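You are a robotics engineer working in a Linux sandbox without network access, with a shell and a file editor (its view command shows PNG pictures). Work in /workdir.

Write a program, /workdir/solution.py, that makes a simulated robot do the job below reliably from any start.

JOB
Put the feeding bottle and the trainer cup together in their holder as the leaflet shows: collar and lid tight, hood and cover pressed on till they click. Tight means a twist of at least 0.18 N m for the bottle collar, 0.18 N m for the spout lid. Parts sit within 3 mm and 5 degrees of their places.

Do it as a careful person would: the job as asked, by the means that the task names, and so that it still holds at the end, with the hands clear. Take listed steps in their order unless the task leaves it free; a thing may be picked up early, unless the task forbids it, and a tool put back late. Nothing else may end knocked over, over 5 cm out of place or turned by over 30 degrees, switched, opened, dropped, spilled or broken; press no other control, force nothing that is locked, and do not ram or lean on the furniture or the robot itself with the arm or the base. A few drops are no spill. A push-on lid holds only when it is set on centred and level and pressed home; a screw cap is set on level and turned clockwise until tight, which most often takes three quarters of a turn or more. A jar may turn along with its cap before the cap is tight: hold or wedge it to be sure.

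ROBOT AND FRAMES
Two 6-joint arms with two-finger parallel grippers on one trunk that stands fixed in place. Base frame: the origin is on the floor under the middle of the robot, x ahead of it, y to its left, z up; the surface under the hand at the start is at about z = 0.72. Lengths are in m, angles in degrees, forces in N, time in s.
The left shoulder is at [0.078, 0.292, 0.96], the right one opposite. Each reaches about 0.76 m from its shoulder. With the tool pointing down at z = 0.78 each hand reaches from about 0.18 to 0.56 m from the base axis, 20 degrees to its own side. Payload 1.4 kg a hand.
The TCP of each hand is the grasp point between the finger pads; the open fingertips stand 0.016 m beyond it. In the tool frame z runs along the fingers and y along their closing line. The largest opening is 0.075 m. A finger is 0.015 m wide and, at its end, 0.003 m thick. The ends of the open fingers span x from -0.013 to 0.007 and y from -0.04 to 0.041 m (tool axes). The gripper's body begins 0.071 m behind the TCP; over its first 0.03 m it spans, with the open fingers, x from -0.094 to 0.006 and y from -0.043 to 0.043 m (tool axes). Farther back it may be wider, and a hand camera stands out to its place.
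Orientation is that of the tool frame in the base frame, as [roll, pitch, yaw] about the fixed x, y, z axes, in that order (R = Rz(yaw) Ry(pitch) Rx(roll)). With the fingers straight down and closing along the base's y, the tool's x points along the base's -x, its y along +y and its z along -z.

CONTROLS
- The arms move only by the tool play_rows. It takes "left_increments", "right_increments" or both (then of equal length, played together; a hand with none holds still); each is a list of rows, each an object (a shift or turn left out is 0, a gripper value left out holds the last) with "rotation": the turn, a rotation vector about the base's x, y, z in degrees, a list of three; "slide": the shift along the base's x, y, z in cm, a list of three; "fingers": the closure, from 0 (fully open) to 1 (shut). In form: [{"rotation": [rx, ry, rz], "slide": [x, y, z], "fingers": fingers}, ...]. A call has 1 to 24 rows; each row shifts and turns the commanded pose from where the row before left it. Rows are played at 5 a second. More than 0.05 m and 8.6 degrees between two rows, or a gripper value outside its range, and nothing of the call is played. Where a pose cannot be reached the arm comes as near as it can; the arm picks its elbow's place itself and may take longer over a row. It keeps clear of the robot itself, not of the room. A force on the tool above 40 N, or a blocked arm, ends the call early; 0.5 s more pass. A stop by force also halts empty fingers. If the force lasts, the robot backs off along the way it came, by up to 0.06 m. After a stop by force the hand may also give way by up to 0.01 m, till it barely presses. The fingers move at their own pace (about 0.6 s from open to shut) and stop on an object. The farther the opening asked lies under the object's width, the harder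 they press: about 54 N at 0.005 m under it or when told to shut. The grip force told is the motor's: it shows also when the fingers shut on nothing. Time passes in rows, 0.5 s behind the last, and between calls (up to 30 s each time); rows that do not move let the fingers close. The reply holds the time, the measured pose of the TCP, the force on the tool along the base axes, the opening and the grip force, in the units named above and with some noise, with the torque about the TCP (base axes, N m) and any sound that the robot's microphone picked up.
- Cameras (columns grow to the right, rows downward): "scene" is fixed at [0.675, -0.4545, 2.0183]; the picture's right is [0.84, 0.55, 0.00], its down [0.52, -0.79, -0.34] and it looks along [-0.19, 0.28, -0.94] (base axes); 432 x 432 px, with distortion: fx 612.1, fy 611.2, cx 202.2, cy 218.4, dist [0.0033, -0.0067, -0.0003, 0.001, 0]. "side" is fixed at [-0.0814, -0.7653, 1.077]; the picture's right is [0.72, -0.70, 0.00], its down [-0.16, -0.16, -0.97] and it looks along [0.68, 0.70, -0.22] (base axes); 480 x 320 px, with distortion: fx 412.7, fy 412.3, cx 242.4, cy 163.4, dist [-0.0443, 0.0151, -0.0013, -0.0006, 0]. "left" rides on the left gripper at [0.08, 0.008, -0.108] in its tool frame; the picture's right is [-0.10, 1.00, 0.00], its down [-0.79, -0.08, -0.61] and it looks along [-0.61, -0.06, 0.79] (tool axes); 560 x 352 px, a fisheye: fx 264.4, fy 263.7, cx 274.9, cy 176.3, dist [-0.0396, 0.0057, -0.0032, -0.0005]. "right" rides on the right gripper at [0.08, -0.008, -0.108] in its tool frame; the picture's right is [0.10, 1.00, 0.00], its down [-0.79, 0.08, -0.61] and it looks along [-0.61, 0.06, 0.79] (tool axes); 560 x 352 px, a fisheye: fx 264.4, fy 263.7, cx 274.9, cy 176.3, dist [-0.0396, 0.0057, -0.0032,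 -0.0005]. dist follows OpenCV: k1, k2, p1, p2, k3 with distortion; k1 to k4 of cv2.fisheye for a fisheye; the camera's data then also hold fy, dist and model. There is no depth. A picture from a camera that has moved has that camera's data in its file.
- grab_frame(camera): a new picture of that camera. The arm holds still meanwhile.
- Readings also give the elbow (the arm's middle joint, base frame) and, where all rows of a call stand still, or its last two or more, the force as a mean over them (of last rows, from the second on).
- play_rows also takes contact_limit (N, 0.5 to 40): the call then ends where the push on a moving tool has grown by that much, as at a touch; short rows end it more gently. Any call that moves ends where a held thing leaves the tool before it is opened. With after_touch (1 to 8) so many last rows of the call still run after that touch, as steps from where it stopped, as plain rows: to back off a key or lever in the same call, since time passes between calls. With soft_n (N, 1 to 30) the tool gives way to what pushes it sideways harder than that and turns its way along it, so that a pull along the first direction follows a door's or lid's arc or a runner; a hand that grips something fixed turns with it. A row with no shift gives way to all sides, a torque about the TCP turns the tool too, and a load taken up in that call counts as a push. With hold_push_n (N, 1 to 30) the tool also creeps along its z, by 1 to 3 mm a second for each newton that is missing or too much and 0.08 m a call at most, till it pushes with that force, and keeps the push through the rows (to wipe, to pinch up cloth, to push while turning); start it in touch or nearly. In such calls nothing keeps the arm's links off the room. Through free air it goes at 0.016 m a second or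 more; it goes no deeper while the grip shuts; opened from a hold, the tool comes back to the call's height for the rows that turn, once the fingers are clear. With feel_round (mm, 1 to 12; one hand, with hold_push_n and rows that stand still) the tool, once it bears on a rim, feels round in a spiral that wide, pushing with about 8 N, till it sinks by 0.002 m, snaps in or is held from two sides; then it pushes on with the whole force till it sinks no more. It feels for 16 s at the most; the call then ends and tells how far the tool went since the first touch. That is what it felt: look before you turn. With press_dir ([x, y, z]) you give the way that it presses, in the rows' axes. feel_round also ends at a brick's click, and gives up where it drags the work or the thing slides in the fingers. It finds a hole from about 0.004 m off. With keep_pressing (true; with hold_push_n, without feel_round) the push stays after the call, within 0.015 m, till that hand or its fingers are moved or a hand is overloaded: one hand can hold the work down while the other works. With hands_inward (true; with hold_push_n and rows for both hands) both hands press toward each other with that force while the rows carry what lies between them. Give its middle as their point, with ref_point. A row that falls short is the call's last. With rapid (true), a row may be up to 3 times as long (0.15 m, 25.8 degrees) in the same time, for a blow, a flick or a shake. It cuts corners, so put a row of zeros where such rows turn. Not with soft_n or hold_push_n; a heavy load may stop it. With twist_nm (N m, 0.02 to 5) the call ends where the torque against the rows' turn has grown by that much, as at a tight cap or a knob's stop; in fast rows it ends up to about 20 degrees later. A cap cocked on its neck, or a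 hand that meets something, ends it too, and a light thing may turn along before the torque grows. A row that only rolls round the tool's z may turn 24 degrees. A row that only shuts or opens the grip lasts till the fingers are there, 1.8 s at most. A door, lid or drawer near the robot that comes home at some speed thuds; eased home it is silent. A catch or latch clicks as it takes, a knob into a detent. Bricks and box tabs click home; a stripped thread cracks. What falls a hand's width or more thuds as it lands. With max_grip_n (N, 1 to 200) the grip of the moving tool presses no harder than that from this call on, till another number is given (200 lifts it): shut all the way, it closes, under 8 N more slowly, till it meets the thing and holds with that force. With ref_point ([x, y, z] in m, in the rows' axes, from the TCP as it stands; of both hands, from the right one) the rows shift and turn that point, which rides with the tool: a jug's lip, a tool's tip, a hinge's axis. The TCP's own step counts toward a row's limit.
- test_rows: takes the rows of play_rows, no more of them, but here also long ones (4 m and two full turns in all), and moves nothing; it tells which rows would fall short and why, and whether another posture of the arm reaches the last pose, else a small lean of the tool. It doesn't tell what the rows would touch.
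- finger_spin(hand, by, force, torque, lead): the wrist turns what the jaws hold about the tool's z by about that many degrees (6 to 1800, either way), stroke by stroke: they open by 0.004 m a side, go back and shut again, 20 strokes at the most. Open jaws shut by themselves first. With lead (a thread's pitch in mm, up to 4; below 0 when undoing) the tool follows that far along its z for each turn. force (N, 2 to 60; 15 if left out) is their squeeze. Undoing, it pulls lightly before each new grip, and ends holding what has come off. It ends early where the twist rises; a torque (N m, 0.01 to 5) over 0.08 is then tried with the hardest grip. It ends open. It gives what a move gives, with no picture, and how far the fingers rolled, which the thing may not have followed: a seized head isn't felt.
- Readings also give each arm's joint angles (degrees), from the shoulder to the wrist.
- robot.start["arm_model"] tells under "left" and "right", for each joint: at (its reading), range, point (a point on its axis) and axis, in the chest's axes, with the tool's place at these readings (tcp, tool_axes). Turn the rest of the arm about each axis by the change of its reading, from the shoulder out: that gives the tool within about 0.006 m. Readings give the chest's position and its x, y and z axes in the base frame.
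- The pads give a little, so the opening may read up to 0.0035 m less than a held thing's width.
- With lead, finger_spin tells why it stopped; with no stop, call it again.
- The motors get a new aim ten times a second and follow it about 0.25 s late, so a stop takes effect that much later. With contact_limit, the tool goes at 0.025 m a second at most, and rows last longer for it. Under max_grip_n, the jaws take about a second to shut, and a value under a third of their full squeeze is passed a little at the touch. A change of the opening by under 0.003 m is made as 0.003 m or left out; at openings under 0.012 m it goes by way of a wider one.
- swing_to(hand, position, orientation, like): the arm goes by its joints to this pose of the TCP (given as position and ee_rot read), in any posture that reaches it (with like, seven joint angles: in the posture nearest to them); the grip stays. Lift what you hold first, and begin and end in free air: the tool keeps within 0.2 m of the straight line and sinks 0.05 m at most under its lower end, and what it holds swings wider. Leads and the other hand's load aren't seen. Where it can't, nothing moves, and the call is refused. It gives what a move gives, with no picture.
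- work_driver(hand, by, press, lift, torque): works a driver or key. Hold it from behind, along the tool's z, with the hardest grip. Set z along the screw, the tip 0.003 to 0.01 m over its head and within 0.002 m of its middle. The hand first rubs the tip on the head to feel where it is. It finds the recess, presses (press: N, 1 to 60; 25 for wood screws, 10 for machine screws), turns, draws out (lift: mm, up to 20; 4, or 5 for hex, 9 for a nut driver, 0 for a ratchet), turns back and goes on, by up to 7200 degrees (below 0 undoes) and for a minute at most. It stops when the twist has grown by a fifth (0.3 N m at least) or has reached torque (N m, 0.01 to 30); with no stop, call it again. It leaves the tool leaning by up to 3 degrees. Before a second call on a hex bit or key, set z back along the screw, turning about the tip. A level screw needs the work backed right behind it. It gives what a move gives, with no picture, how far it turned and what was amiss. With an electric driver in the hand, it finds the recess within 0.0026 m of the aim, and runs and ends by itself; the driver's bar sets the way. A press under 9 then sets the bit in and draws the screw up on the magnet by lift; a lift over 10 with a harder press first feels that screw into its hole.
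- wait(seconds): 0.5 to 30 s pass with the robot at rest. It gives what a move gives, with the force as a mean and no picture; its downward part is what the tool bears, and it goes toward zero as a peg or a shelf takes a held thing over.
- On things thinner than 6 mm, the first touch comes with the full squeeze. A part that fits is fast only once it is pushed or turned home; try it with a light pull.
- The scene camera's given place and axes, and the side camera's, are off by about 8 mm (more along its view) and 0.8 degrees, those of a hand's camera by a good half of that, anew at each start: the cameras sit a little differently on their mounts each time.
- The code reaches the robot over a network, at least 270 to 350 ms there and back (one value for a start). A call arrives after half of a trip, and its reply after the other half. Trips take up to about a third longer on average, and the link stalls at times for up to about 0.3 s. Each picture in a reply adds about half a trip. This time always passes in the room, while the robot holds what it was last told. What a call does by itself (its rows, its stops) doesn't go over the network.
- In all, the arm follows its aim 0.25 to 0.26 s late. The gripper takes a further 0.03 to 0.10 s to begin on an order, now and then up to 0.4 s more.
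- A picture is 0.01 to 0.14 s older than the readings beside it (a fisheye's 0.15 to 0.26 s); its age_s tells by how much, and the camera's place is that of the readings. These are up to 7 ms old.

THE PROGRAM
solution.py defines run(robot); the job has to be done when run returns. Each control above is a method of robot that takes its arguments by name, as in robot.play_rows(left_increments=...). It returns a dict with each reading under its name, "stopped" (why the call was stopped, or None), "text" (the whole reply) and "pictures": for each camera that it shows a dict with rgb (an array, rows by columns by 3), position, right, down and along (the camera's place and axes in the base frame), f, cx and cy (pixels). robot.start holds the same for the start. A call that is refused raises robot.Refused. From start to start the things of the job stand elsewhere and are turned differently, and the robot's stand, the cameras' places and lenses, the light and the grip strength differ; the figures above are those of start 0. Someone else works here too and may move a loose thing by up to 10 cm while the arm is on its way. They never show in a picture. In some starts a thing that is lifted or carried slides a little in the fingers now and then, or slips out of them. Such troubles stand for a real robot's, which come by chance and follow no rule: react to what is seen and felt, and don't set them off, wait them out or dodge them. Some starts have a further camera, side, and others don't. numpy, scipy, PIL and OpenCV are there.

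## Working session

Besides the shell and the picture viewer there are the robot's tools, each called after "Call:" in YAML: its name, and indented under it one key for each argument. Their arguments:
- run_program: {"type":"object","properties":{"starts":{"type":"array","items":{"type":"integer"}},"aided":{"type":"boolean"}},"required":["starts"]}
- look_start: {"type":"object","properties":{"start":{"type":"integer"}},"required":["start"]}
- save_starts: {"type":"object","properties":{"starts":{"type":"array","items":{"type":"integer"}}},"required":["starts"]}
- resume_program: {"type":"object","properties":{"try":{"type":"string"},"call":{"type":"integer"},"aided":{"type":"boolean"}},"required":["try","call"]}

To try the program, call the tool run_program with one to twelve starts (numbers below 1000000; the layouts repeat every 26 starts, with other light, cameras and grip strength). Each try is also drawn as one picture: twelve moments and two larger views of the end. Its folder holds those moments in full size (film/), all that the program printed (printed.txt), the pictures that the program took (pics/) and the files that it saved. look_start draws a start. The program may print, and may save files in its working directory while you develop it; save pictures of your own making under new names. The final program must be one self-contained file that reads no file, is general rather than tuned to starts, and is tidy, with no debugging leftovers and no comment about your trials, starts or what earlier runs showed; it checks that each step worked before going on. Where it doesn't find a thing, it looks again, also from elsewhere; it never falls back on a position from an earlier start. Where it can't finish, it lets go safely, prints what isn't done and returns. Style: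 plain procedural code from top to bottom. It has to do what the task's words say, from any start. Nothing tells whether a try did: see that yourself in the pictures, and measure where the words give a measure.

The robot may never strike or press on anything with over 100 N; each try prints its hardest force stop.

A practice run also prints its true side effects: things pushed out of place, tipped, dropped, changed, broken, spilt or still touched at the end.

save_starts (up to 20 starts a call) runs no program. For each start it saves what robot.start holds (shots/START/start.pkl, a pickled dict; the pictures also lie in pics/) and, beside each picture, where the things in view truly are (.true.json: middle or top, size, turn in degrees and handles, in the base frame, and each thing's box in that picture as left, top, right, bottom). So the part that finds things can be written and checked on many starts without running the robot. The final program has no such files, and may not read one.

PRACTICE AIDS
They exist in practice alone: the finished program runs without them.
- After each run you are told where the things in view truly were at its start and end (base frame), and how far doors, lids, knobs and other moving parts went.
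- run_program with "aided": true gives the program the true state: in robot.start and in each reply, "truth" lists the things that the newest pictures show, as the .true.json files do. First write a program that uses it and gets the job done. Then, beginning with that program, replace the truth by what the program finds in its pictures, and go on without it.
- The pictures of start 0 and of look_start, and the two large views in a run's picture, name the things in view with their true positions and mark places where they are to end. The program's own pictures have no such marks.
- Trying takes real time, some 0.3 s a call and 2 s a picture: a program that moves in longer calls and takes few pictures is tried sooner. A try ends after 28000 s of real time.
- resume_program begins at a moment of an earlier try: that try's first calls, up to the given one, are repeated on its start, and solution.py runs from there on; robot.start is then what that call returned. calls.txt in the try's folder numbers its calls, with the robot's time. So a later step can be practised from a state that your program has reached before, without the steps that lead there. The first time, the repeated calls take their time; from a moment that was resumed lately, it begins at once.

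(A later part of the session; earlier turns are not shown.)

```bash
cd /workdir && wc -l src/*.py && cat src/a_geom.py src/b_shapes.py
```

```text
  190 src/a_geom.py
   78 src/b_shapes.py
  112 src/c_edges.py
  456 src/d_belief.py
  230 src/e_motion.py
  460 src/f_job.py
 1526 total
import numpy as np
import cv2
from numpy.linalg import inv as inverse
from scipy.ndimage import gaussian_filter1d, maximum_filter
from scipy.spatial import ConvexHull
from scipy.spatial.transform import Rotation

UP = np.array([0.0, 0.0, 1.0])


# ---------------------------------------------------------------- poses (4 x 4 matrices)

def unit(v):
    return v / (np.linalg.norm(v, axis=-1, keepdims=True) + 1e-12)


def turn(vector):
    return Rotation.from_rotvec(vector).as_matrix()


def pose(position=(0, 0, 0), rotation=np.eye(3)):
    T = np.eye(4)
    T[:3, :3], T[:3, 3] = rotation, position
    return T


def apply(T, points):
    return np.asarray(points) @ T[:3, :3].T + T[:3, 3]


def nudged(T, step):
    """T shifted by step[:3] and turned about its own origin by the rotation vector step[3:]."""
    return pose(T[:3, 3] + step[:3], turn(step[3:]) @ T[:3, :3])


def step_between(A, B):
    """The step that nudges A onto B."""
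    return np.r_[B[:3, 3] - A[:3, 3], Rotation.from_matrix(B[:3, :3] @ A[:3, :3].T).as_rotvec()]


def raised(T, height):
    return pose(T[:3, 3] + height * UP, T[:3, :3])


def level_distance(A, B):
    return np.linalg.norm(A[:2, 3] - B[:2, 3])


def yaw_turn(degrees):
    return turn(np.radians(degrees) * UP)


def lean_of(T):
    return np.degrees(np.arccos(np.clip(T[2, 2], -1, 1)))


def yaw_of(T):
    return np.degrees(np.arctan2(T[1, 0], T[0, 0]))


def wrapped(degrees, period=360):
    return (degrees + period / 2) % period - period / 2


# ---------------------------------------------------------------- cameras

def camera_pose(pic):
    u, _, v = np.linalg.svd(np.c_[pic["right"], pic["down"], pic["along"]])
    return pose(pic["position"], u @ v)


def project(pic, X):
    """Pixels of points given in the camera's frame."""
    k, x, y, z = pic["dist"], X[..., 0], X[..., 1], X[..., 2]
    if pic["model"] == "fisheye":
        r = np.hypot(x, y) + 1e-12
        angle = np.minimum(np.arctan2(r, z), 1.6)
        a2 = angle * angle
        scale = angle * (1 + a2 * (k[0] + a2 * (k[1] + a2 * (k[2] + a2 * k[3])))) / r
        x, y = x * scale, y * scale
    else:
        x, y = x / np.maximum(z, 1e-3), y / np.maximum(z, 1e-3)
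        r2 = np.minimum(x * x + y * y, 1.0)
        scale = 1 + r2 * (k[0] + r2 * (k[1] + r2 * k[4]))
        x, y = (x * scale + 2 * k[2] * x * y + k[3] * (r2 + 2 * x * x),
                y * scale + 2 * k[3] * x * y + k[2] * (r2 + 2 * y * y))
    return np.stack([pic["cx"] + pic["f"] * x, pic["cy"] + pic["fy"] * y], -1)


def in_picture(pic, uv, margin=3):
    height, width = pic["rgb"].shape[:2]
    inside = (uv[..., 0] > margin) & (uv[..., 0] < width - 1 - margin) & (uv[..., 1] > margin) & (uv[..., 1] < height - 1 - margin)
    if pic["model"] == "fisheye":
        inside &= np.hypot(uv[..., 0] - pic["cx"], uv[..., 1] - pic["cy"]) < 0.475 * width - margin
    return inside


def pixels_at(image, uv):
    """Bilinear samples of a float32 image at pixel positions of any shape."""
    flat = uv.reshape(-1, 2).astype(np.float32)
    padded = np.vstack([flat, np.zeros((-len(flat) % 512 or 512, 2), np.float32)]).reshape(-1, 512, 2)
    values = cv2.remap(image, padded, None, cv2.INTER_LINEAR, borderMode=cv2.BORDER_REPLICATE)
    return values.reshape((-1,) + image.shape[2:])[:len(flat)].reshape(uv.shape[:-1] + image.shape[2:])


# ---------------------------------------------------------------- solids, their outlines and their shadows

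def turned(profile, colour, at=(0, 0, 0), axis=(0, 0, 1), creases=(), outlined=True):
    """A solid of revolution. The profile (radius, height in mm) runs up the outside and down the inside."""
    axis = unit(np.array(axis, float))
    across = unit(np.cross([0.6, 0.8, 0], axis))
    frame = pose(np.array(at) / 1000, np.c_[across, np.cross(axis, across), axis])
    return dict(profile=np.array(profile) / 1000, frame=frame, colour=colour, creases=creases, outlined=outlined)


def rod(a, b, radius, colour):
    along = np.subtract(b, a)
    return turned([(radius, 0), (radius, np.linalg.norm(along))], colour, a, along)


def block(corners, colour, outlined=True):
    """A convex solid, given by its corners in mm."""
    corners = np.array(corners, float) / 1000
    hull = ConvexHull(corners)
    edges = [(*np.delete(face, k), i, j) for i, face in enumerate(hull.simplices) for k, j in enumerate(hull.neighbors[i])
             if i < j and hull.equations[i, :3] @ hull.equations[j, :3] < 0.9999]
    return dict(corners=corners, planes=hull.equations, edges=edges, frame=np.eye(4), colour=colour, outlined=outlined)


def box(xs, ys, zs, colour, outlined=True):
    return block([(x, y, z) for x in xs for y in ys for z in zs], colour, outlined)


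def outline(solid, eye, spacing):
    """Points where a solid may show an edge to the eye, as rows: point, tangent, outward direction, is a crease."""
    rows = [np.zeros((0, 10))]

    def add(points, tangent, outward, crease):
        n = len(points)
        rows.append(np.c_[points, np.broadcast_to(tangent, (n, 3)), np.broadcast_to(outward, (n, 3)), np.broadcast_to(crease, n)])

    def add_line(a, b, outward):
        n = int(np.linalg.norm(b - a) / spacing + 0.5)
        s = (np.arange(n) + 0.5) / max(n, 1)
        add(a + s[:, None] * (b - a), unit(b - a), outward, 0)

    if "corners" in solid:
        facing = solid["planes"] @ np.r_[eye, 1] > 0
        for a, b, i, j in solid["edges"]:
            if facing[i] != facing[j]:
                add_line(solid["corners"][a], solid["corners"][b], unit(solid["planes"][i, :3] + solid["planes"][j, :3]))
        return np.vstack(rows)
    r, z = solid["profile"].T
    nr, nz = unit(np.c_[np.diff(z), -np.diff(r)]).T
    distance, bearing = np.hypot(*eye[:2]) + 1e-9, np.arctan2(eye[1], eye[0])
    for i in range(len(nr)):
        grazing = (r[i] - nz[i] * (eye[2] - z[i]) / nr[i]) / distance if nr[i] > 0.1 else 2
        for a in bearing + np.array([-1, 1]) * np.arccos(grazing) if abs(grazing) < 1 else ():
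            c, s = np.cos(a), np.sin(a)
            add_line(np.array([r[i] * c, r[i] * s, z[i]]), np.array([r[i + 1] * c, r[i + 1] * s, z[i + 1]]), [nr[i] * c, nr[i] * s, nz[i]])
    for i in range(1, len(nr)):
        n = int(2 * np.pi * r[i] / spacing) + 1
        a = bearing + 2 * np.pi * np.arange(n) / n
        c, s = np.cos(a), np.sin(a)
        below, above = (nr[j] * (distance * np.cos(a - bearing) - r[i]) + nz[j] * (eye[2] - z[i]) > 0 for j in (i - 1, i))
        convex = nr[i - 1] * nz[i] - nz[i - 1] * nr[i] > 0
        keep = (below != above) & convex | below & above & (i in solid["creases"])
        c, s, mr, mz = c[keep], s[keep], nr[i - 1] + nr[i], nz[i - 1] + nz[i]
        add(np.c_[r[i] * c, r[i] * s, z[i] + 0 * c], np.c_[-s, c, 0 * c], unit(np.c_[mr * c, mr * s, mz + 0 * c]), (below & above)[keep])
    return np.vstack(rows)


def ray_hits(solid, eye, rays):
    """How far each ray from the eye goes before it meets the solid (inf where it misses)."""
    with np.errstate(all="ignore"):
        if "corners" in solid:
            slope = rays @ solid["planes"][:, :3].T
            t = -(solid["planes"] @ np.r_[eye, 1]) / slope
            near, far = np.where(slope < 0, t, 0).max(1), np.where(slope > 0, t, np.inf).min(1)
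            return np.where(near < far, near, np.inf)
        r, z = solid["profile"].T
        rise = np.where(abs(np.diff(z)) < 1e-5, 1e-5, np.diff(z))
        k = np.diff(r) / rise
        at_eye, growth = r[:-1] + k * (eye[2] - z[:-1]), rays[:, 2:] * k
        a = (rays[:, :2] ** 2).sum(1, keepdims=True) - growth ** 2
        b = rays[:, :2] @ eye[:2, None] - at_eye * growth
        root = np.sqrt(b * b - a * (eye[:2] @ eye[:2] - at_eye ** 2))
        t = np.stack([(-b - root) / a, (-b + root) / a])
        part = (eye[2] + t * rays[:, 2:] - z[:-1]) / rise
        return np.where((t > 0) & (part >= 0) & (part <= 1), t, np.inf).min((0, 2))


# ---------------------------------------------------------------- the things of the job (mm, origin in the middle of the foot)

WHITE, GREY, DARK, BACKDROP = (1.0, 1.0, 1.0), (0.7, 0.7, 0.7), (0.33, 0.33, 0.33), (0.88, 0.88, 0.88)
GREEN, PINK, PURPLE = (0.3, 0.62, 0.17), (0.95, 0.47, 0.66), (0.66, 0.45, 0.85)
SKY, BLUE, AMBER, ORANGE = (0.36, 0.56, 0.8), (0.12, 0.38, 0.76), (0.8, 0.52, 0.17), (1.0, 0.52, 0.14)
HANDLE = [(35.4, -0.3), (49, -3.1), (55, -14.1), (53.9, -27.9), (46, -41)]

SHAPES = {
    "tray": [box((-106.5, 106.5), (-276, 276), (-5, -0.05), DARK, False),
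             turned([(9, 0), (9, 34.7), (0, 34.7)], DARK, (72, 30, 0)),
             turned([(15.7, 0), (15.7, 50), (23.1, 51), (23.1, 59.4), (0, 59.4)], DARK, (40, -228, 0)),
             *[rod((s * 106.5, -268, 2.1), (s * 106.5, 268, 2.1), 4.4, DARK) for s in (-1, 1)],
             *[rod((-98, s * 276.1, 2.1), (98, s * 276.1, 2.1), 4.4, DARK) for s in (-1, 1)]],
    "holder": [box((-36.7, 36.7), (-90, 90), (3.6, 4.3), WHITE),
               turned([(31.1, 4), (31.1, 22.2), (28.4, 22.2), (28.4, 4)], WHITE, (0, 52, 0)),
               turned([(33.2, 4), (33.2, 22.2), (30.5, 22.2), (30.5, 4)], WHITE, (0, -52, 0)),
               turned([(0, 5), (24, 5), (24, 5.1), (0, 5.1)], GREEN, (0, -52, 0))],
    "bottle": [turned([(0, 0.8), (25, 0.8), (25.9, 4.8), (25.9, 103), (22.2, 107.2), (18.2, 113.5), (18.2, 128), (15.3, 128), (15.3, 113)], GREY)],
    "vent": [turned([(0, 0), (4, 0), (4, 66.5), (13.5, 72.5), (14.6, 78.5), (17.8, 78.5), (17.8, 80.6), (8.3, 80.6), (8.3, 90.5), (0, 90.5)], BLUE)],
    "teat": [turned([(0, 0.5), (17.8, 0.5), (17.8, 2.8), (13.5, 2.8), (13.5, 13.5), (11.8, 18.2), (6.6, 25.9), (5.7, 31.9), (5.6, 38.3),
                     (4.7, 41), (0, 41)], AMBER)],
    "collar": [turned([(0, 0.3), (24.5, 0.3), (24.5, 18.4), (19.6, 18.4), (19.6, 22.7), (18, 24), (14.1, 24), (14.1, 16), (19, 16), (19, 0.3)],
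                      WHITE, creases=(6,))],
    "hood": [turned([(0, 0.5), (23.8, 0.5), (23.6, 13.1), (21.6, 26.2), (19.9, 37.6), (15.9, 45), (0, 45)], SKY)],
    "cup": [turned([(0, 1.5), (27, 1.5), (27.9, 4.8), (27.9, 67.7), (25.3, 68.9), (22.2, 68.9), (22.2, 90), (19.5, 90), (19.5, 3), (0, 3)],
                   GREEN, creases=(7,))],
    "ring": [turned([(23.4, 2), (23.4, 0.3), (28.3, 0.3), (28.3, 4.6), (23.4, 4.6), (23.4, 2)], ORANGE),
             *[box((s * 27, s * 37), (-5.6, 5.6), (0.3, 4.6), ORANGE) for s in (-1, 1)],
             *[rod((s * a[0], 0, a[1]), (s * b[0], 0, b[1]), 4.8, ORANGE) for s in (-1, 1) for a, b in zip(HANDLE, HANDLE[1:])]],
    "lid": [turned([(0, 1), (28, 1), (28, 22.2), (23.2, 22.2), (23.2, 26.5), (14.4, 30.1), (0, 30.1)], PINK, creases=(2, 4)),
            turned([(12, 30), (7.5, 49), (0, 49)], WHITE, outlined=False)],
    "cover": [turned([(0, 0.6), (27.3, 0.6), (27.3, 12.7), (24.7, 21.6), (21.5, 29.7), (18.9, 34.2), (0, 34.2)], PURPLE)],
}
PARTS = ["bottle", "vent", "teat", "collar", "hood", "cup", "ring", "lid", "cover"]
HANDS = ["left", "right"]
TABLE, TRAY_TOP = 0.72, 0.725
HOLDER_ON_TRAY = (-0.03, 0, 0)
RING_POST, RING_ON_POST, RING_ON_HANDLES = (0.04, -0.228, 0), 0.055, 0.044
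LEAFLET = np.array([(0.13 + 0.39 * z, y, z) for z in np.arange(0, 0.28, 0.02) for y in np.arange(-0.46, 0.46, 0.02)])

# Sections through a finger, in the tool's frame: z, x of its far and near edge, y of its inner and outer face.
FINGER = [(16, 0.5, 5, 0, 2.5), (10.4, -7.6, 6.3, 0, 3.1), (-14, -29.3, 7.2, 0.7, 6.9), (-44, -56, 7.7, 2.5, 18.5), (-71, -80, 8, 0, 24)]
PADS = np.array([0.0, 0.0, 0.008])
PALM = [box((-94, 8), (-50, 50), (-105, -68), DARK, False), box((-10, 8), (-45, 45), (-70, -50), DARK, False)]
WRIST = [box((-85, -5), (-40, 40), (-260, -100), DARK, False), box((-10, 100), (-24, 24), (-130, -90), DARK, False)]


def gripper_solids(opening):
    solids = []
    for side in (-1, 1):
        sections = [[(x, side * (500 * opening + y), z) for x in (far, near) for y in (inner, outer)] for z, far, near, inner, outer in FINGER]
        solids += [block(sections[0] + sections[1] + sections[2], DARK), block(sections[2] + sections[3], DARK),
                   block(sections[3] + sections[4], DARK, False)]
    return solids + PALM


def surface_points(solids):
    points = []
    for solid in solids:
        if "corners" in solid:
            for a, b in (solid["corners"][list(edge[:2])] for edge in solid["edges"]):
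                points.append(np.linspace(a, b, int(np.linalg.norm(b - a) / 0.012) + 2))
            continue
        for a, b in zip(solid["profile"], solid["profile"][1:]):
            for r, z in np.linspace(a, b, int(np.linalg.norm(b - a) / 0.008) + 2):
                angles = np.linspace(0, 2 * np.pi, int(r * 900) + 1, endpoint=False)
                points.append(apply(solid["frame"], np.c_[r * np.cos(angles), r * np.sin(angles), z + 0 * angles]))
    return np.vstack(points)


SURFACE = {name: surface_points(solids) for name, solids in SHAPES.items()}
TRAY_RELIEF = surface_points(SHAPES["tray"][1:])


def height_of(name):
    return SURFACE[name][:, 2].max()
```

```bash
cd /workdir && cat src/c_edges.py
```

```text
# ---------------------------------------------------------------- edges in pictures

def prepare(pic):
    """Adds copies of the picture with its colour cast and exposure taken out: one for colours, one for edges."""
    rgb = pic["rgb"].astype(np.float32)
    sample = rgb[::4, ::4].reshape(-1, 3)
    sample = sample[sample.mean(1) > 25]
    cast_colour = np.median(sample / sample.mean(1, keepdims=True), axis=0)
    pic["colours"] = (rgb / cast_colour * 0.88 / np.percentile(sample.mean(1), 85)).astype(np.float32)
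    pic["image"] = pic["colours"] ** 1.7
    return pic


def placed_solids(things):
    """(thing's name, solid, solid's pose) for all solids of things given as {name: (solids, pose)}."""
    return [(name, solid, T @ solid["frame"]) for name, (solids, T) in things.items() for solid in solids]


def cast(solids, eye, rays):
    """Distance along each ray to each solid."""
    return np.stack([ray_hits(solid, apply(inverse(T), eye), rays @ inverse(T)[:3, :3].T) for _, solid, T in solids], 1)


def expected_edges(pic, camera, things, wanted):
    """The edges of the wanted things that the camera should see, with the colours on both sides."""
    solids, eye = placed_solids(things), camera[:3, 3]
    parts = [np.zeros((0, 11))]
    for index, (name, solid, T) in enumerate(solids):
        if name in wanted and solid["outlined"]:
            spacing = 0.006 if name == "tray" else 3.0 * np.linalg.norm(T[:3, 3] - eye) / pic["f"]
            rows = outline(solid, apply(inverse(T), eye), spacing)
            parts.append(np.c_[apply(T, rows[:, :3]), rows[:, 3:6] @ T[:3, :3].T, rows[:, 6:9] @ T[:3, :3].T, rows[:, 9:], np.full(len(rows), index)])
    rows = np.vstack(parts)
    rows = rows[in_picture(pic, project(pic, apply(inverse(camera), rows[:, :3])))]
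    points, crease, own = rows[:, :3], rows[:, 9] > 0, rows[:, 10].astype(int)
    sight, distance = unit(points - eye), np.linalg.norm(points - eye, axis=1)
    across = unit(np.cross(sight, rows[:, 3:6]))
    across *= np.where((across * rows[:, 6:9]).sum(1) < 0, -1, 1)[:, None]
    colours = np.array([solid["colour"] for _, solid, _ in solids] + [BACKDROP])
    seen, sides = np.ones(len(rows), bool), []
    for offset in (-1.5, 0.0, 2.5):
        hits = cast(solids, eye, unit(sight + offset / pic["f"] * across))
        if offset:
            sides.append(np.where(np.isfinite(hits.min(1)), hits.argmin(1), -1))
            hits[np.arange(len(rows)), own] = np.inf
        seen &= hits.min(1) > distance - (0.006 if offset else 0.002)
    seen &= (colours[own] != DARK).any(1) | (colours[sides[1]] != DARK).any(1)
    contrast = colours[own] - colours[sides[1]]
    contrast[crease | (sides[1] < 0) & (np.ptp(colours[own], axis=1) < 0.1) & (colours[own, 0] > 0.5)] = 0
    return dict(points=points[seen], across=across[seen], contrast=contrast[seen], colour=colours[own][seen],
                name=np.array([name for name, _, _ in solids])[own][seen], tangent=rows[seen, 3:6])


def edge_geometry(pic, camera, edges):
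    """Pixel and picture normal of each edge point, and how its pixel moves along that normal with the point."""
    X = apply(inverse(camera), edges["points"])
    uv = project(pic, X)
    slope = np.stack([(project(pic, X + 1e-5 * axis) - uv) / 1e-5 for axis in camera[:3, :3]], 2)
    along = unit(np.einsum("nij,nj->ni", slope, edges["tangent"]))
    normal = np.c_[-along[:, 1], along[:, 0]]
    normal *= np.where(np.einsum("ni,nij,nj->n", normal, slope, edges["across"]) < 0, -1, 1)[:, None]
    return uv, normal, np.einsum("ni,nij->nj", normal, slope)


def likeness(colours, colour):
    """How much each pixel looks like a thing of this colour, from 0 to 1."""
    light = colours.mean(-1)
    chroma = (colours - light[..., None]) / (light[..., None] + 0.08)
    saturation = np.linalg.norm(chroma, axis=-1)
    own = (np.array(colour) - np.mean(colour)) / (np.mean(colour) + 0.08)
    if np.ptp(colour) < 0.1:
        return np.clip((0.25 - saturation) / 0.1, 0, 1) * np.clip((light - 0.35) / 0.15, 0, 1)
    hue = np.clip((chroma @ unit(own) / (saturation + 1e-6) - 0.88) / 0.08, 0, 1)
    return (hue * np.clip(saturation / np.linalg.norm(own) * 3 - 0.75, 0, 1)).astype(np.float32)


def colour_ends(pic, line, colours):
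    """How clearly each thing's own colour ends at each point of its line, be it in light or in shadow."""
    ends = np.zeros(line.shape[:2])
    for colour in np.unique(colours[np.ptp(colours, axis=1) > 0.1], axis=0):
        rows = (colours == colour).all(1)
        own = likeness(pixels_at(pic["colours"], line[rows]), colour)
        ends[rows, 5:-5] = np.clip(own[:, :-10] - own[:, 10:], 0, 1)
    return ends


def find_edges(pic, uv, normal, edges, reach):
    """For each expected edge: the offset (pixels along its normal) of the best match in the picture, its strength,
    and whether the thing's colour ends where it is expected to."""
    most = np.ceil(np.max(reach)) + 3.5
    s = np.arange(-most, most + 0.1, 0.5)
    line = uv[:, None] + s[:, None] * normal[:, None]
    side = np.c_[-normal[:, 1], normal[:, 0]][:, None]
    profile = sum(pixels_at(pic["image"], line + k * side) for k in (-1, 0, 1)) / 3
    fall = -2 * gaussian_filter1d(profile, 1.4, axis=1, order=1, mode="nearest")
    contrast, ends = edges["contrast"], colour_ends(pic, line, edges["colour"])
    known = np.linalg.norm(contrast, axis=1) > 0.12
    wanted = contrast - 0.6 * contrast.mean(1, keepdims=True)
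    score = np.where(known[:, None], np.einsum("nsc,nc->ns", fall, unit(wanted)), abs(fall.sum(2)) / np.sqrt(3))
    score = np.maximum(score, np.linalg.norm(fall, axis=2) * np.clip(2 * ends - 0.4, 0, 1))
    score *= np.where(known & (ends.max(1) > 0.6), 0.3 + 0.7 * np.clip(2 * ends, 0, 1).T, 1).T
    peak = np.zeros_like(score, bool)
    peak[:, 1:-1] = (score[:, 1:-1] > score[:, :-2]) & (score[:, 1:-1] >= score[:, 2:])
    reach = np.broadcast_to(reach, len(uv))[:, None]
    rank = np.where(peak & (abs(s) <= reach + 0.5) & in_picture(pic, line, 1), score * np.exp(-0.7 * (s / reach) ** 2), 0)
    best = np.clip(rank.argmax(1), 1, len(s) - 2)
    a, b, c = (score[np.arange(len(uv)), best + k] for k in (-1, 0, 1))
    strength = b / np.sqrt(profile[np.arange(len(uv)), best].mean(1) + 0.05)
    offset = s[best] + 0.25 * np.clip((c - a) / (2 * b - a - c + 1e-9), -1, 1)
    return offset, np.where(rank.max(1, initial=0) > 0, strength, 0), ends[:, len(s) // 2] > 0.5
```

```bash
cd /workdir && cat src/d_belief.py
```

```text
# ---------------------------------------------------------------- the arms' kinematics

JOINTS = [0, 1, 3, 4, 5, 6]
DOWN = np.diag([-1.0, 1.0, -1.0])
LEVER = np.array([1, 1, 1, 0.2, 0.2, 0.2])      # weighs a turn against a shift
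ARMS = {}


def read_arm(start, hand):
    model, axes, chest = start["arm_model"][hand], np.array(start["chest axes"]).T, np.array(start["chest position"])
    u, _, v = np.linalg.svd(axes @ np.array(model["tool_axes"]).T)
    directions = unit(np.array(model["axis"])[JOINTS] @ axes.T)
    ARMS[hand] = dict(at=np.radians(model["at"])[JOINTS], range=np.radians(model["range"])[JOINTS], axes=directions,
                      skews=np.cross(np.eye(3), directions[:, None]), points=np.array(model["point"])[JOINTS] @ axes.T + chest,
                      tool=pose(axes @ model["tcp"] + chest, u @ v))


def forward(hand, angles):
    """The tool's pose, its Jacobian and the joints' places."""
    arm, T, points, axes = ARMS[hand], np.eye(4), [], []
    for point, axis, K, a in zip(arm["points"], arm["axes"], arm["skews"], angles - arm["at"]):
        points.append(T[:3, :3] @ point + T[:3, 3])
        axes.append(T[:3, :3] @ axis)
        R = np.eye(3) + np.sin(a) * K + (1 - np.cos(a)) * K @ K
        T = T @ pose(point - R @ point, R)
    T, points, axes = T @ arm["tool"], np.array(points), np.array(axes)
    return T, np.vstack([np.cross(axes, T[:3, 3] - points).T, axes.T]), points


def joints_near(hand, target, angles, margin=0, rounds=3):
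    """Joint angles, this many degrees inside their limits, that bring the tool to the target. Beyond its reach the tool tilts."""
    low, high = ARMS[hand]["range"].T + np.radians([[margin], [-margin]])
    low[2], weights = np.radians(15 + 2 * margin), LEVER ** 2
    for _ in range(rounds):
        T, J, _ = forward(hand, angles)
        miss, J = step_between(T, target), weights[:, None] * J
        if np.linalg.norm(LEVER * miss) < 2e-5:
            break
        for _ in range(4):
            change = np.linalg.solve(J.T @ J + 2e-6 * np.eye(6), J.T @ (weights * miss))
            blocked = (angles <= low) & (change < 0) | (angles >= high) & (change > 0)
            if not blocked.any():
                break
            J[:, blocked.argmax()] = 0
        angles = np.clip(angles + change * min(1, 0.6 / (abs(change).max() + 1e-9)), low, high)
    return angles


# ---------------------------------------------------------------- what the program believes
# One Kalman filter holds each thing's pose, each camera's mount, and how far each hand truly is from its reading:
# the arm's "bend" (joint offsets, sag, a shift of the stand) and its "slack", which changes as it moves.

NOW = {}        # the robot and its latest readings
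MEAN = {}       # poses (of a held thing and of a hand's camera: in the tool's frame) and the arms' error vectors
SLOT = {}       # where each entry of MEAN stands in the covariance
CARRIER = {}    # the hand that a part or a camera moves with
KNOWN = set()   # the things whose place is known
COV = np.zeros((160, 160))
SLACK = np.r_[[0.0008] * 3, np.radians([0.2] * 3)]


def spread(level, upward, lean, yaw):
    """Standard deviations of a pose from mm and degrees."""
    return np.r_[np.array([level, level, upward]) / 1000, np.radians([lean, lean, yaw])]


def believe(name, value, sigmas):
    if name not in SLOT:
        first = max((s.stop for s in SLOT.values()), default=0)
        SLOT[name] = slice(first, first + len(sigmas))
    MEAN[name] = value
    COV[SLOT[name], :] = COV[:, SLOT[name]] = 0
    doubt(name, sigmas)


def doubt(name, sigmas):
    COV[SLOT[name], SLOT[name]] += np.diag(np.square(sigmas))


def shift_belief(origin, change):
    for name, value in origin.items():
        MEAN[name] = nudged(value, change[SLOT[name]]) if value.ndim == 2 else value + change[SLOT[name]]


def bend_slope(hand, angles):
    """How the tool's true pose departs from its reading with each of the arm's errors."""
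    _, J, points = forward(hand, angles)
    masses = np.array([(points[1] + points[2]) / 2, (points[2] + points[3]) / 2, points[3], points[4], points[5]])
    weight_torque = [J[3:, j] @ np.cross(np.array([14, 10, 4, 4, 7])[j - 1:] @ (masses[j - 1:] - points[j]), -UP) for j in (1, 2, 3)]
    return np.c_[J, J[:, 1:4] * weight_torque, np.eye(6)]


def note(reply):
    """Takes in new readings."""
    NOW["reply"] = reply
    for hand in HANDS:
        read = pose(reply[hand + "_position"], Rotation.from_euler("xyz", reply[hand + "_ee_rot"], degrees=True).as_matrix())
        angles = joints_near(hand, read, np.radians(reply[hand + "_joint angles"])[JOINTS])
        if hand in NOW:
            moved = step_between(NOW[hand]["read"], read)
            keep = np.exp(-np.linalg.norm(moved[:3]) / 0.06 - np.linalg.norm(moved[3:]) / 0.5)
            slack = SLOT[hand + " slack"]
            MEAN[hand + " slack"] = keep * MEAN[hand + " slack"]
            COV[slack, :] *= keep
            COV[:, slack] *= keep
            doubt(hand + " slack", SLACK * np.sqrt(1 - keep ** 2))
        state = NOW.setdefault(hand, dict(command=read))
        state.update(read=read, angles=angles, bend=bend_slope(hand, angles), opening=reply[hand + "_opening"])
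    return reply


def tool_error(hand, bend):
    return bend @ MEAN[hand + " bend"] + MEAN[hand + " slack"]


def pose_of(name):
    """Where a thing, a camera or a hand's tool truly is."""
    if name in HANDS:
        return nudged(NOW[name]["read"], tool_error(name, NOW[name]["bend"]))
    return pose_of(CARRIER[name]) @ MEAN[name] if name in CARRIER else MEAN[name]


def pose_slope(name):
    """How that pose changes with the filter's state (6 rows)."""
    slope, frame = np.zeros((6, len(COV))), np.eye(4)
    if name in HANDS:
        slope[:, SLOT[name + " bend"]], slope[:, SLOT[name + " slack"]] = NOW[name]["bend"], np.eye(6)
        return slope
    if name in CARRIER:
        slope, frame = pose_slope(CARRIER[name]), pose_of(CARRIER[name])
        slope[:3] += np.cross(slope[3:].T, frame[:3, :3] @ MEAN[name][:3, 3]).T
    slope[:, SLOT[name]] = np.kron(np.eye(2), frame[:3, :3])
    return slope


def attach(name, carrier, sigmas):
    """From now on the part moves with this hand or thing (None: with nothing)."""
    T, slope, frame = pose_of(name), pose_slope(name), pose_of(carrier) if carrier else np.eye(4)
    CARRIER.pop(name, None)
    MEAN[name] = inverse(frame) @ T
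    if carrier:
        CARRIER[name] = carrier
        carried = pose_slope(name)
        carried[:, SLOT[name]] = 0
        slope -= carried
    change = np.eye(len(COV))
    change[SLOT[name]] = np.kron(np.eye(2), frame[:3, :3].T) @ slope
    COV[:] = change @ COV @ change.T
    doubt(name, sigmas)


def impose(name, slope, miss, sigmas):
    """Takes in what must hold for a part's pose on its carrier: slope @ its change = miss."""
    H = np.zeros((len(miss), len(COV)))
    H[:, SLOT[name]] = slope
    gain = COV @ H.T @ inverse(H @ COV @ H.T + np.diag(np.square(sigmas)))
    shift_belief(dict(MEAN), gain @ miss)
    COV[:] -= gain @ H @ COV


def centre_in_fingers(name):
    """A round part that is gripped stands midway between the fingers and square to their closing line."""
    centre, axis = MEAN[name][:3, 3], MEAN[name][:3, 2]
    closing, to_pads = np.array([0.0, 1.0, 0.0]), axis * (axis @ (PADS - centre))
    slope = [np.r_[closing, np.cross(to_pads, closing)], np.r_[0, 0, 0, np.cross(axis, closing)]]
    impose(name, slope, -np.array([(centre + to_pads)[1], axis[1]]), [0.0005, np.radians(0.7)])


def loosen(name, slide, pivot):
    """A gripped part may have slid along the pads (mm) or pivoted about the closing line (degrees)."""
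    closing = np.array([0.0, 1.0, 0.0])
    swing = np.radians(pivot) * np.r_[np.cross(closing, MEAN[name][:3, 3] - PADS), closing]
    COV[SLOT[name], SLOT[name]] += np.outer(swing, swing)
    doubt(name, np.r_[slide / 1000 * np.array([1, 0.1, 1]), np.radians([0.1, 0, 0.1])])


def start_belief(robot):
    for table in (NOW, MEAN, SLOT, CARRIER, KNOWN):
        table.clear()
    start = robot.start
    NOW["robot"] = robot
    for hand in HANDS:
        read_arm(start, hand)
        believe(hand + " bend", np.zeros(15), np.r_[np.radians([0.7, 1.5, 1.5, 2.5, 2.5, 2.5, 0.15, 0.2, 0.7]), spread(3, 3, 0.4, 0.4)])
        believe(hand + " slack", np.zeros(6), SLACK)
    note(start)
    for hand in HANDS:
        CARRIER[hand + " camera"] = hand
        believe(hand + " camera", inverse(NOW[hand]["read"]) @ camera_pose(start["pictures"][hand]), spread(4.5, 5.5, 0.35, 0.35))
    believe("scene camera", camera_pose(start["pictures"]["scene"]), spread(8, 12, 0.7, 0.7))
    for name in SHAPES:
        believe(name, pose((0.48, 0, TRAY_TOP)), np.zeros(6))


def scene_things(camera):
    things = {name: (SHAPES[name], pose_of(name)) for name in SHAPES if name in KNOWN}
    if "teat" in things and CARRIER.get("teat") in HANDS:
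        closing = MEAN["teat"][1, :3]
        squash = np.clip(1 - (NOW[CARRIER["teat"]]["opening"] + 0.0003) / 0.027, 0, 0.4)
        things["teat"] = (SHAPES["teat"], pose_of("teat") @ pose(rotation=np.eye(3) - squash * np.outer(closing, closing)))
    for hand in HANDS:
        things[hand] = (gripper_solids(NOW[hand]["opening"]) + (WRIST if hand != camera else []), pose_of(hand))
    return things


def take_picture(camera):
    return prepare(dict(NOW["robot"].grab_frame(camera=camera)["pictures"][camera], name=camera))


def match(pic, wanted, first=0.0, widest=22):
    """Moves the belief till the wanted things' outlines lie on the picture's edges.
    Returns the information gained, and for each thing the share of its edge points that were found and their number."""
    origin, camera, change = dict(MEAN), pic["name"] + " camera", np.zeros(len(COV)) + first
    shift_belief(origin, change)
    reach, information, shares = {}, np.zeros_like(COV), {}
    for _ in range(9):
        eye = pose_of(camera)
        edges = expected_edges(pic, eye, scene_things(pic["name"]), wanted)
        if len(edges["points"]) < 10:
            break
        uv, normal, slope = edge_geometry(pic, eye, edges)
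        J = -np.c_[slope, np.cross(edges["points"] - eye[:3, 3], slope)] @ pose_slope(camera)
        groups = {name: edges["name"] == name for name in wanted if (edges["name"] == name).any()}
        width, weight = np.zeros(len(uv)), np.zeros(len(uv))
        for name, rows in groups.items():
            J[rows] += np.c_[slope[rows], np.cross(edges["points"][rows] - pose_of(name)[:3, 3], slope[rows])] @ pose_slope(name)
            unsure = np.sqrt(((J[rows] @ COV) * J[rows]).sum(1).max())
            reach[name] = max(2, 0.6 * reach[name]) if name in reach else np.clip(2.5 * unsure + 1.5, 3.3, widest)
            width[rows], weight[rows] = reach[name], 1 / max(2, rows.sum() / 25)
        offset, strength, colour_fits = find_edges(pic, uv, normal, edges, width)
        sure = np.where(np.linalg.norm(edges["contrast"], axis=1) > 0.12, 1, 0.35)
        weight *= sure * np.clip((strength - 0.015) / 0.05, 0, 1) / (width / 5) ** 2
        offset, left = offset + J @ change, offset
        for scale in (0.8, 0.4, 0.25):
            robust = weight / (1 + (left / (scale * width)) ** 2)
            information = J.T @ (robust[:, None] * J)
            change = COV @ np.linalg.solve(np.eye(len(COV)) + information @ COV, J.T @ (robust * offset))
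            left = offset - J @ change
        shift_belief(origin, change)
        found = (abs(left) < 0.9) & (strength > 0.03) | colour_fits
        shares = {name: (np.average(found[rows], weights=sure[rows]), rows.sum()) for name, rows in groups.items()}
        if width.max() <= 2:
            break
    return information, shares


def fit(pic, first=0.0, widest=22):
    """Updates the belief from a picture. Returns the things that it confirms and those that it contradicts."""
    origin = dict(MEAN)
    wanted = [name for name in SHAPES if name in KNOWN] + [hand for hand in HANDS if hand == pic["name"]]
    missed = set()
    for _ in range(3):
        information, shares = match(pic, wanted, first, widest)
        poor = {name for name, (share, _) in shares.items() if share < 0.4}
        missed |= {name for name in poor if shares[name][1] >= 30}
        if not poor:
            COV[:] = COV @ np.linalg.inv(np.eye(len(COV)) + information @ COV)
            COV[:] = (COV + COV.T) / 2
            return {name for name, (share, count) in shares.items() if share > 0.5 and count >= 20}, missed
        MEAN.update(origin)
        wanted = [name for name in wanted if name not in poor]
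    return set(), missed


# ---------------------------------------------------------------- finding things

def find_fingers(hand, pictures):
    """Places a hand's camera on its mount by the open fingers, which stay dark through all pictures. True if they are found."""
    pic = prepare(dict(pictures[0], rgb=np.max([pic["rgb"] for pic in pictures], 0), name=hand))
    camera, slot = pose_of(hand + " camera"), SLOT[hand + " camera"]
    uv, normal, slope = edge_geometry(pic, camera, expected_edges(pic, camera, scene_things(hand), [hand]))
    shifts = np.random.default_rng(0).normal(0, 0.005, (12000, 3))
    across = -shifts @ (slope @ pose_of(hand)[:3, :3]).T
    inside, outside = (pixels_at(pic["colours"], uv + normal * (across + side)[..., None]).mean(-1) for side in (-2.5, 2.5))
    first = np.zeros(len(COV))
    first[slot][:3] = shifts[np.clip(outside - inside - np.maximum(0, inside - 0.4), -0.2, 0.25).mean(1).argmax()]
    return hand in fit(pic, first, 5)[0]


def register(pic):
    """A rough search for tray and holder in a picture. Returns the change of the state that puts them there, and its score."""
    rim = np.array([(s * 0.11, y, 0, s, 0, 0) for s in (-1, 1) for y in np.linspace(-0.27, 0.27, 14)]
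                   + [(x, s * 0.28, 0, 0, s, 0) for s in (-1, 1) for x in np.linspace(-0.1, 0.1, 8)])
    plate = np.array([(s * 0.037, y, 0.004, s, 0, 0) for s in (-1, 1) for y in np.linspace(-0.08, 0.08, 7)]
                     + [(x, s * 0.09, 0.004, 0, s, 0) for s in (-1, 1) for x in (-0.025, 0, 0.025)]) + np.r_[HOLDER_ON_TRAY, 0, 0, 0]
    borders = np.r_[rim, plate * [1, 1, 1, -1, -1, -1]]
    points = np.r_[borders[:, :3] + 0.012 * borders[:, 3:], borders[:, :3] - 0.012 * borders[:, 3:], [np.add(HOLDER_ON_TRAY, (0, -0.052, 0.01))]]
    features = cv2.GaussianBlur(np.dstack([np.minimum(pic["colours"].min(2), 0.8), likeness(pic["colours"], GREEN)]), (0, 0), 2.5)
    camera, tray = pose_of(pic["name"] + " camera"), pose_of("tray")
    seen_from, tray_slope = pose_slope(pic["name"] + " camera"), pose_slope("tray")
    slope = tray_slope - seen_from
    slope[:3] -= np.cross(seen_from[3:].T, tray[:3, 3] - camera[:3, 3]).T
    prior = slope @ COV @ slope.T + 1e-12 * np.eye(6)
    random = np.random.default_rng(0)
    steps = random.multivariate_normal(np.zeros(6), 1.5 * prior, 12000)
    for keep in (60, 40, 30, 20, 1):
        placed = np.einsum("sij,nj->sni", turn(steps[:, 3:]) @ tray[:3, :3], points) + tray[:3, 3] + steps[:, None, :3]
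        uv = project(pic, apply(inverse(camera), placed))
        values = pixels_at(features, uv) * in_picture(pic, uv)[..., None]
        n = len(borders)
        both = in_picture(pic, uv[:, :n]) & in_picture(pic, uv[:, n:-1])
        contrast = np.clip((values[:, :n, 0] - values[:, n:-1, 0]) / 0.3, -0.5, 1) * both
        score = 0.5 * contrast[:, :len(rim)].mean(1) + 0.35 * contrast[:, len(rim):].mean(1) + 0.15 * values[:, -1, 1]
        best = steps[np.argsort(-score)[:keep]]
        jitter = random.multivariate_normal(np.zeros(6), prior, 2000) * random.uniform(0.02, 0.35, (2000, 1))
        steps = np.r_[best, best[random.integers(keep, size=2000)] + jitter]
    return COV @ slope.T @ np.linalg.solve(prior, best[0]), score.max()


def ground_at(points):
    """The height of the tray or the table under these points."""
    return np.where((abs(apply(inverse(pose_of("tray")), points)[..., :2]) < (0.11, 0.28)).all(-1), TRAY_TOP, TABLE)


def rest_height(name, places):
    """The height of a part's origin where it stands at these places."""
    if name != "ring":
        return ground_at(places)
    on_post = np.linalg.norm(places[:, :2] - apply(pose_of("tray"), RING_POST)[:2], axis=1) < 0.012
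    return np.where(on_post, TRAY_TOP + RING_ON_POST, ground_at(places) + RING_ON_HANDLES)


def likely_places(pic, name, count=4):
    """Places on a grid round the tray where an upright part's outline and colour suit the picture best."""
    camera, solid = pose_of(pic["name"] + " camera"), SHAPES[name][0]
    xs, ys = np.arange(-0.25, 0.13, 0.004), np.arange(-0.42, 0.42, 0.004)
    places = apply(pose_of("tray"), np.stack(np.meshgrid(xs, ys, [0], indexing="ij"), -1).reshape(-1, 3))
    places[:, 2] = rest_height(name, places)
    to_eye = camera[:3, 3] - places
    distance, score = np.hypot(to_eye[:, 0], to_eye[:, 1]), np.zeros(len(places))
    neutral = np.ptp(solid["colour"]) < 0.1
    features = np.dstack([likeness(pic["colours"], solid["colour"]), pic["colours"].mean(2)])
    visible = in_picture(pic, project(pic, apply(inverse(camera), places + 0.02 * UP))) & (distance < 0.35)
    for band in np.unique(np.round(distance[visible] / 0.05)):
        cells = np.flatnonzero(visible & (np.round(distance / 0.05) == band))
        eye = np.array([distance[cells].mean(), 0, to_eye[cells, 2].mean()])
        rows = outline(solid, eye, 0.004)
        across = unit(np.cross(rows[:, :3] - eye, rows[:, 3:6]))
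        across *= np.sign((across * rows[:, 6:9]).sum(1))[:, None] * (0.0015 if name == "ring" else 0.0028)
        rim = ~np.isfinite(ray_hits(solid, eye, unit(rows[:, :3] + across - eye)))
        chosen = np.flatnonzero(rim)[np.linspace(0, rim.sum() - 1, 30).astype(int)]
        points = np.r_[rows[chosen, :3] - across[chosen], rows[chosen, :3] + across[chosen]]
        bearings = turn(np.arctan2(to_eye[cells, 1], to_eye[cells, 0])[:, None] * UP)
        uv = project(pic, apply(inverse(camera), points @ bearings.transpose(0, 2, 1) + places[cells, None]))
        inside, outside = np.split(pixels_at(features, uv), 2, axis=1)
        drop = inside - outside
        evidence = inside[..., 0] * np.clip(abs(drop[..., 1]) / 0.12, 0, 1) if neutral else drop[..., 0]
        score[cells] = (evidence * in_picture(pic, uv[:, :30])).mean(1)
    peaks = np.flatnonzero((score == maximum_filter(score.reshape(len(xs), -1), 7).ravel()) & (score > 0.25))
    return places[peaks[np.argsort(-score[peaks])[:count]]]


def handle_yaw(pic, place):
    """The direction in which the ring's handles show."""
    yaws = np.arange(-90, 90, 3)
    points = [(s * x / 1000, 0, z / 1000) for x, z in [(31, 3)] + HANDLE for s in (-1, 1)]
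    uv = project(pic, apply(inverse(pose_of(pic["name"] + " camera")), np.array([apply(pose(place, yaw_turn(a)), points) for a in yaws])))
    return yaws[gaussian_filter1d(pixels_at(likeness(pic["colours"], ORANGE), uv).mean(1), 1, mode="wrap").argmax()]


def best_fit(pic, name, starts, sigmas):
    """Matches a part to the picture from each of these poses. Returns how well it fits from each, and where it ends."""
    origin, before, known, trials = dict(MEAN), COV.copy(), set(KNOWN), []
    KNOWN.add(name)
    for T in starts:
        believe(name, T, sigmas)
        share, count = match(pic, [name])[1].get(name, (0, 0))
        trials.append((share * min(1, count / 30), MEAN[name]))
        MEAN.update(origin)
    COV[:] = before
    KNOWN.intersection_update(known)
    return trials


def forget(name):
    attach(name, None, np.zeros(6))
    KNOWN.discard(name)


def search(pic, name):
    """Looks for a part anywhere in a picture whose camera is placed. True if it is found."""
    forget(name)
    sigmas = spread(3, 2, 3, 4) if name == "ring" else spread(3, 1, 0.5, 0)
    starts = []
    for place in likely_places(pic, name):
        if any(np.linalg.norm(pose_of(other)[:2, 3] - place[:2]) < 0.035 for other in KNOWN & set(PARTS) if other not in CARRIER):
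            continue
        if (abs(apply(inverse(pose_of("holder")), place)[:2]) < (0.045, 0.1)).all():
            continue
        starts.append(pose(place, yaw_turn(handle_yaw(pic, place) if name == "ring" else 0)))
    share, found = max(best_fit(pic, name, starts, sigmas), key=lambda trial: trial[0], default=(0, None))
    if share > 0.55:
        believe(name, found, sigmas)
        KNOWN.add(name)
    return name in KNOWN


def follow_slide(pic, name):
    """Finds a held part again if it has slid down or swung round in the fingers."""
    down, sigmas = -pose_of(CARRIER[name])[2, :3] * (1, 0, 1), np.r_[0.002, 0.0004, 0.002, np.radians([0.5, 4, 0.5])]
    unmoved = best_fit(pic, name, [MEAN[name]], sigmas)[0][0]
    if unmoved < 0.7:
        swings = [pose(PADS, turn(np.radians([0, angle, 0]))) @ pose(-PADS) for angle in (0, -18, 18)]
        starts = [swing @ pose(slide * down) @ MEAN[name] for swing in swings for slide in (0, 0.008, 0.016, 0.024)]
        share, found = max(best_fit(pic, name, starts, sigmas), key=lambda trial: trial[0])
        if share > max(0.62, unmoved + 0.2):
            print('NOTE slide', name, pic['name'], unmoved, share, step_between(MEAN[name], found) * [1e3, 1e3, 1e3, 57, 57, 57])
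            believe(name, found, sigmas)


def find_tray(pic):
    """Places the camera of this picture by the tray and its holder. True if they are found."""
    if "tray" not in KNOWN:
        believe("tray", pose((0.48, 0, TRAY_TOP)), spread(90, 0, 0, 15))
    origin, before, known = dict(MEAN), COV.copy(), set(KNOWN)
    first, score = register(pic)
    if "tray" not in KNOWN:
        shift_belief(origin, first)
        believe("tray", MEAN["tray"], spread(20, 0, 0, 3))
        believe("holder", MEAN["tray"] @ pose(HOLDER_ON_TRAY), spread(20, 0, 0, 3))
        KNOWN.update(("tray", "holder"))
        first = 0.0
    if score > 0.35 and {"tray", "holder"} <= fit(pic, first, 12)[0]:
        return True
    MEAN.update(origin)
    COV[:] = before
    KNOWN.intersection_update(known)
    return False


def loose_parts():
    return {name for name in PARTS if name in KNOWN and name not in CARRIER}


def look(camera):
    """Takes a picture and learns from it. Returns the things that it confirms and those that it contradicts."""
    pic = take_picture(camera)
    for name in sorted(KNOWN):
        if CARRIER.get(name) in HANDS:
            follow_slide(pic, name)
            loosen(name, 0.4, 0.8)
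        else:
            doubt(name, spread(0.15 if name in PARTS else 0.02, 0.02, 0.01, 0.01))
    if "ring" in KNOWN and COV[SLOT["ring"], SLOT["ring"]][5, 5] > 0.1:
        ring, sigmas = pose_of("ring"), np.sqrt(np.diag(COV)[SLOT["ring"]])
        change = wrapped(handle_yaw(pic, ring[:3, 3]) - yaw_of(ring), 180)
        believe("ring", MEAN["ring"] @ pose(rotation=yaw_turn(change)), np.r_[sigmas[:5], np.radians(4)])
    confirmed, missed = fit(pic)
    for name in sorted(missed & loose_parts()):
        last = MEAN[name]
        if level_distance(last, pose_of(camera + " camera")) < 0.3 and not search(pic, name):
            believe(name, last, spread(2, 1, 1, 3))
            KNOWN.add(name)
    return confirmed, missed
```

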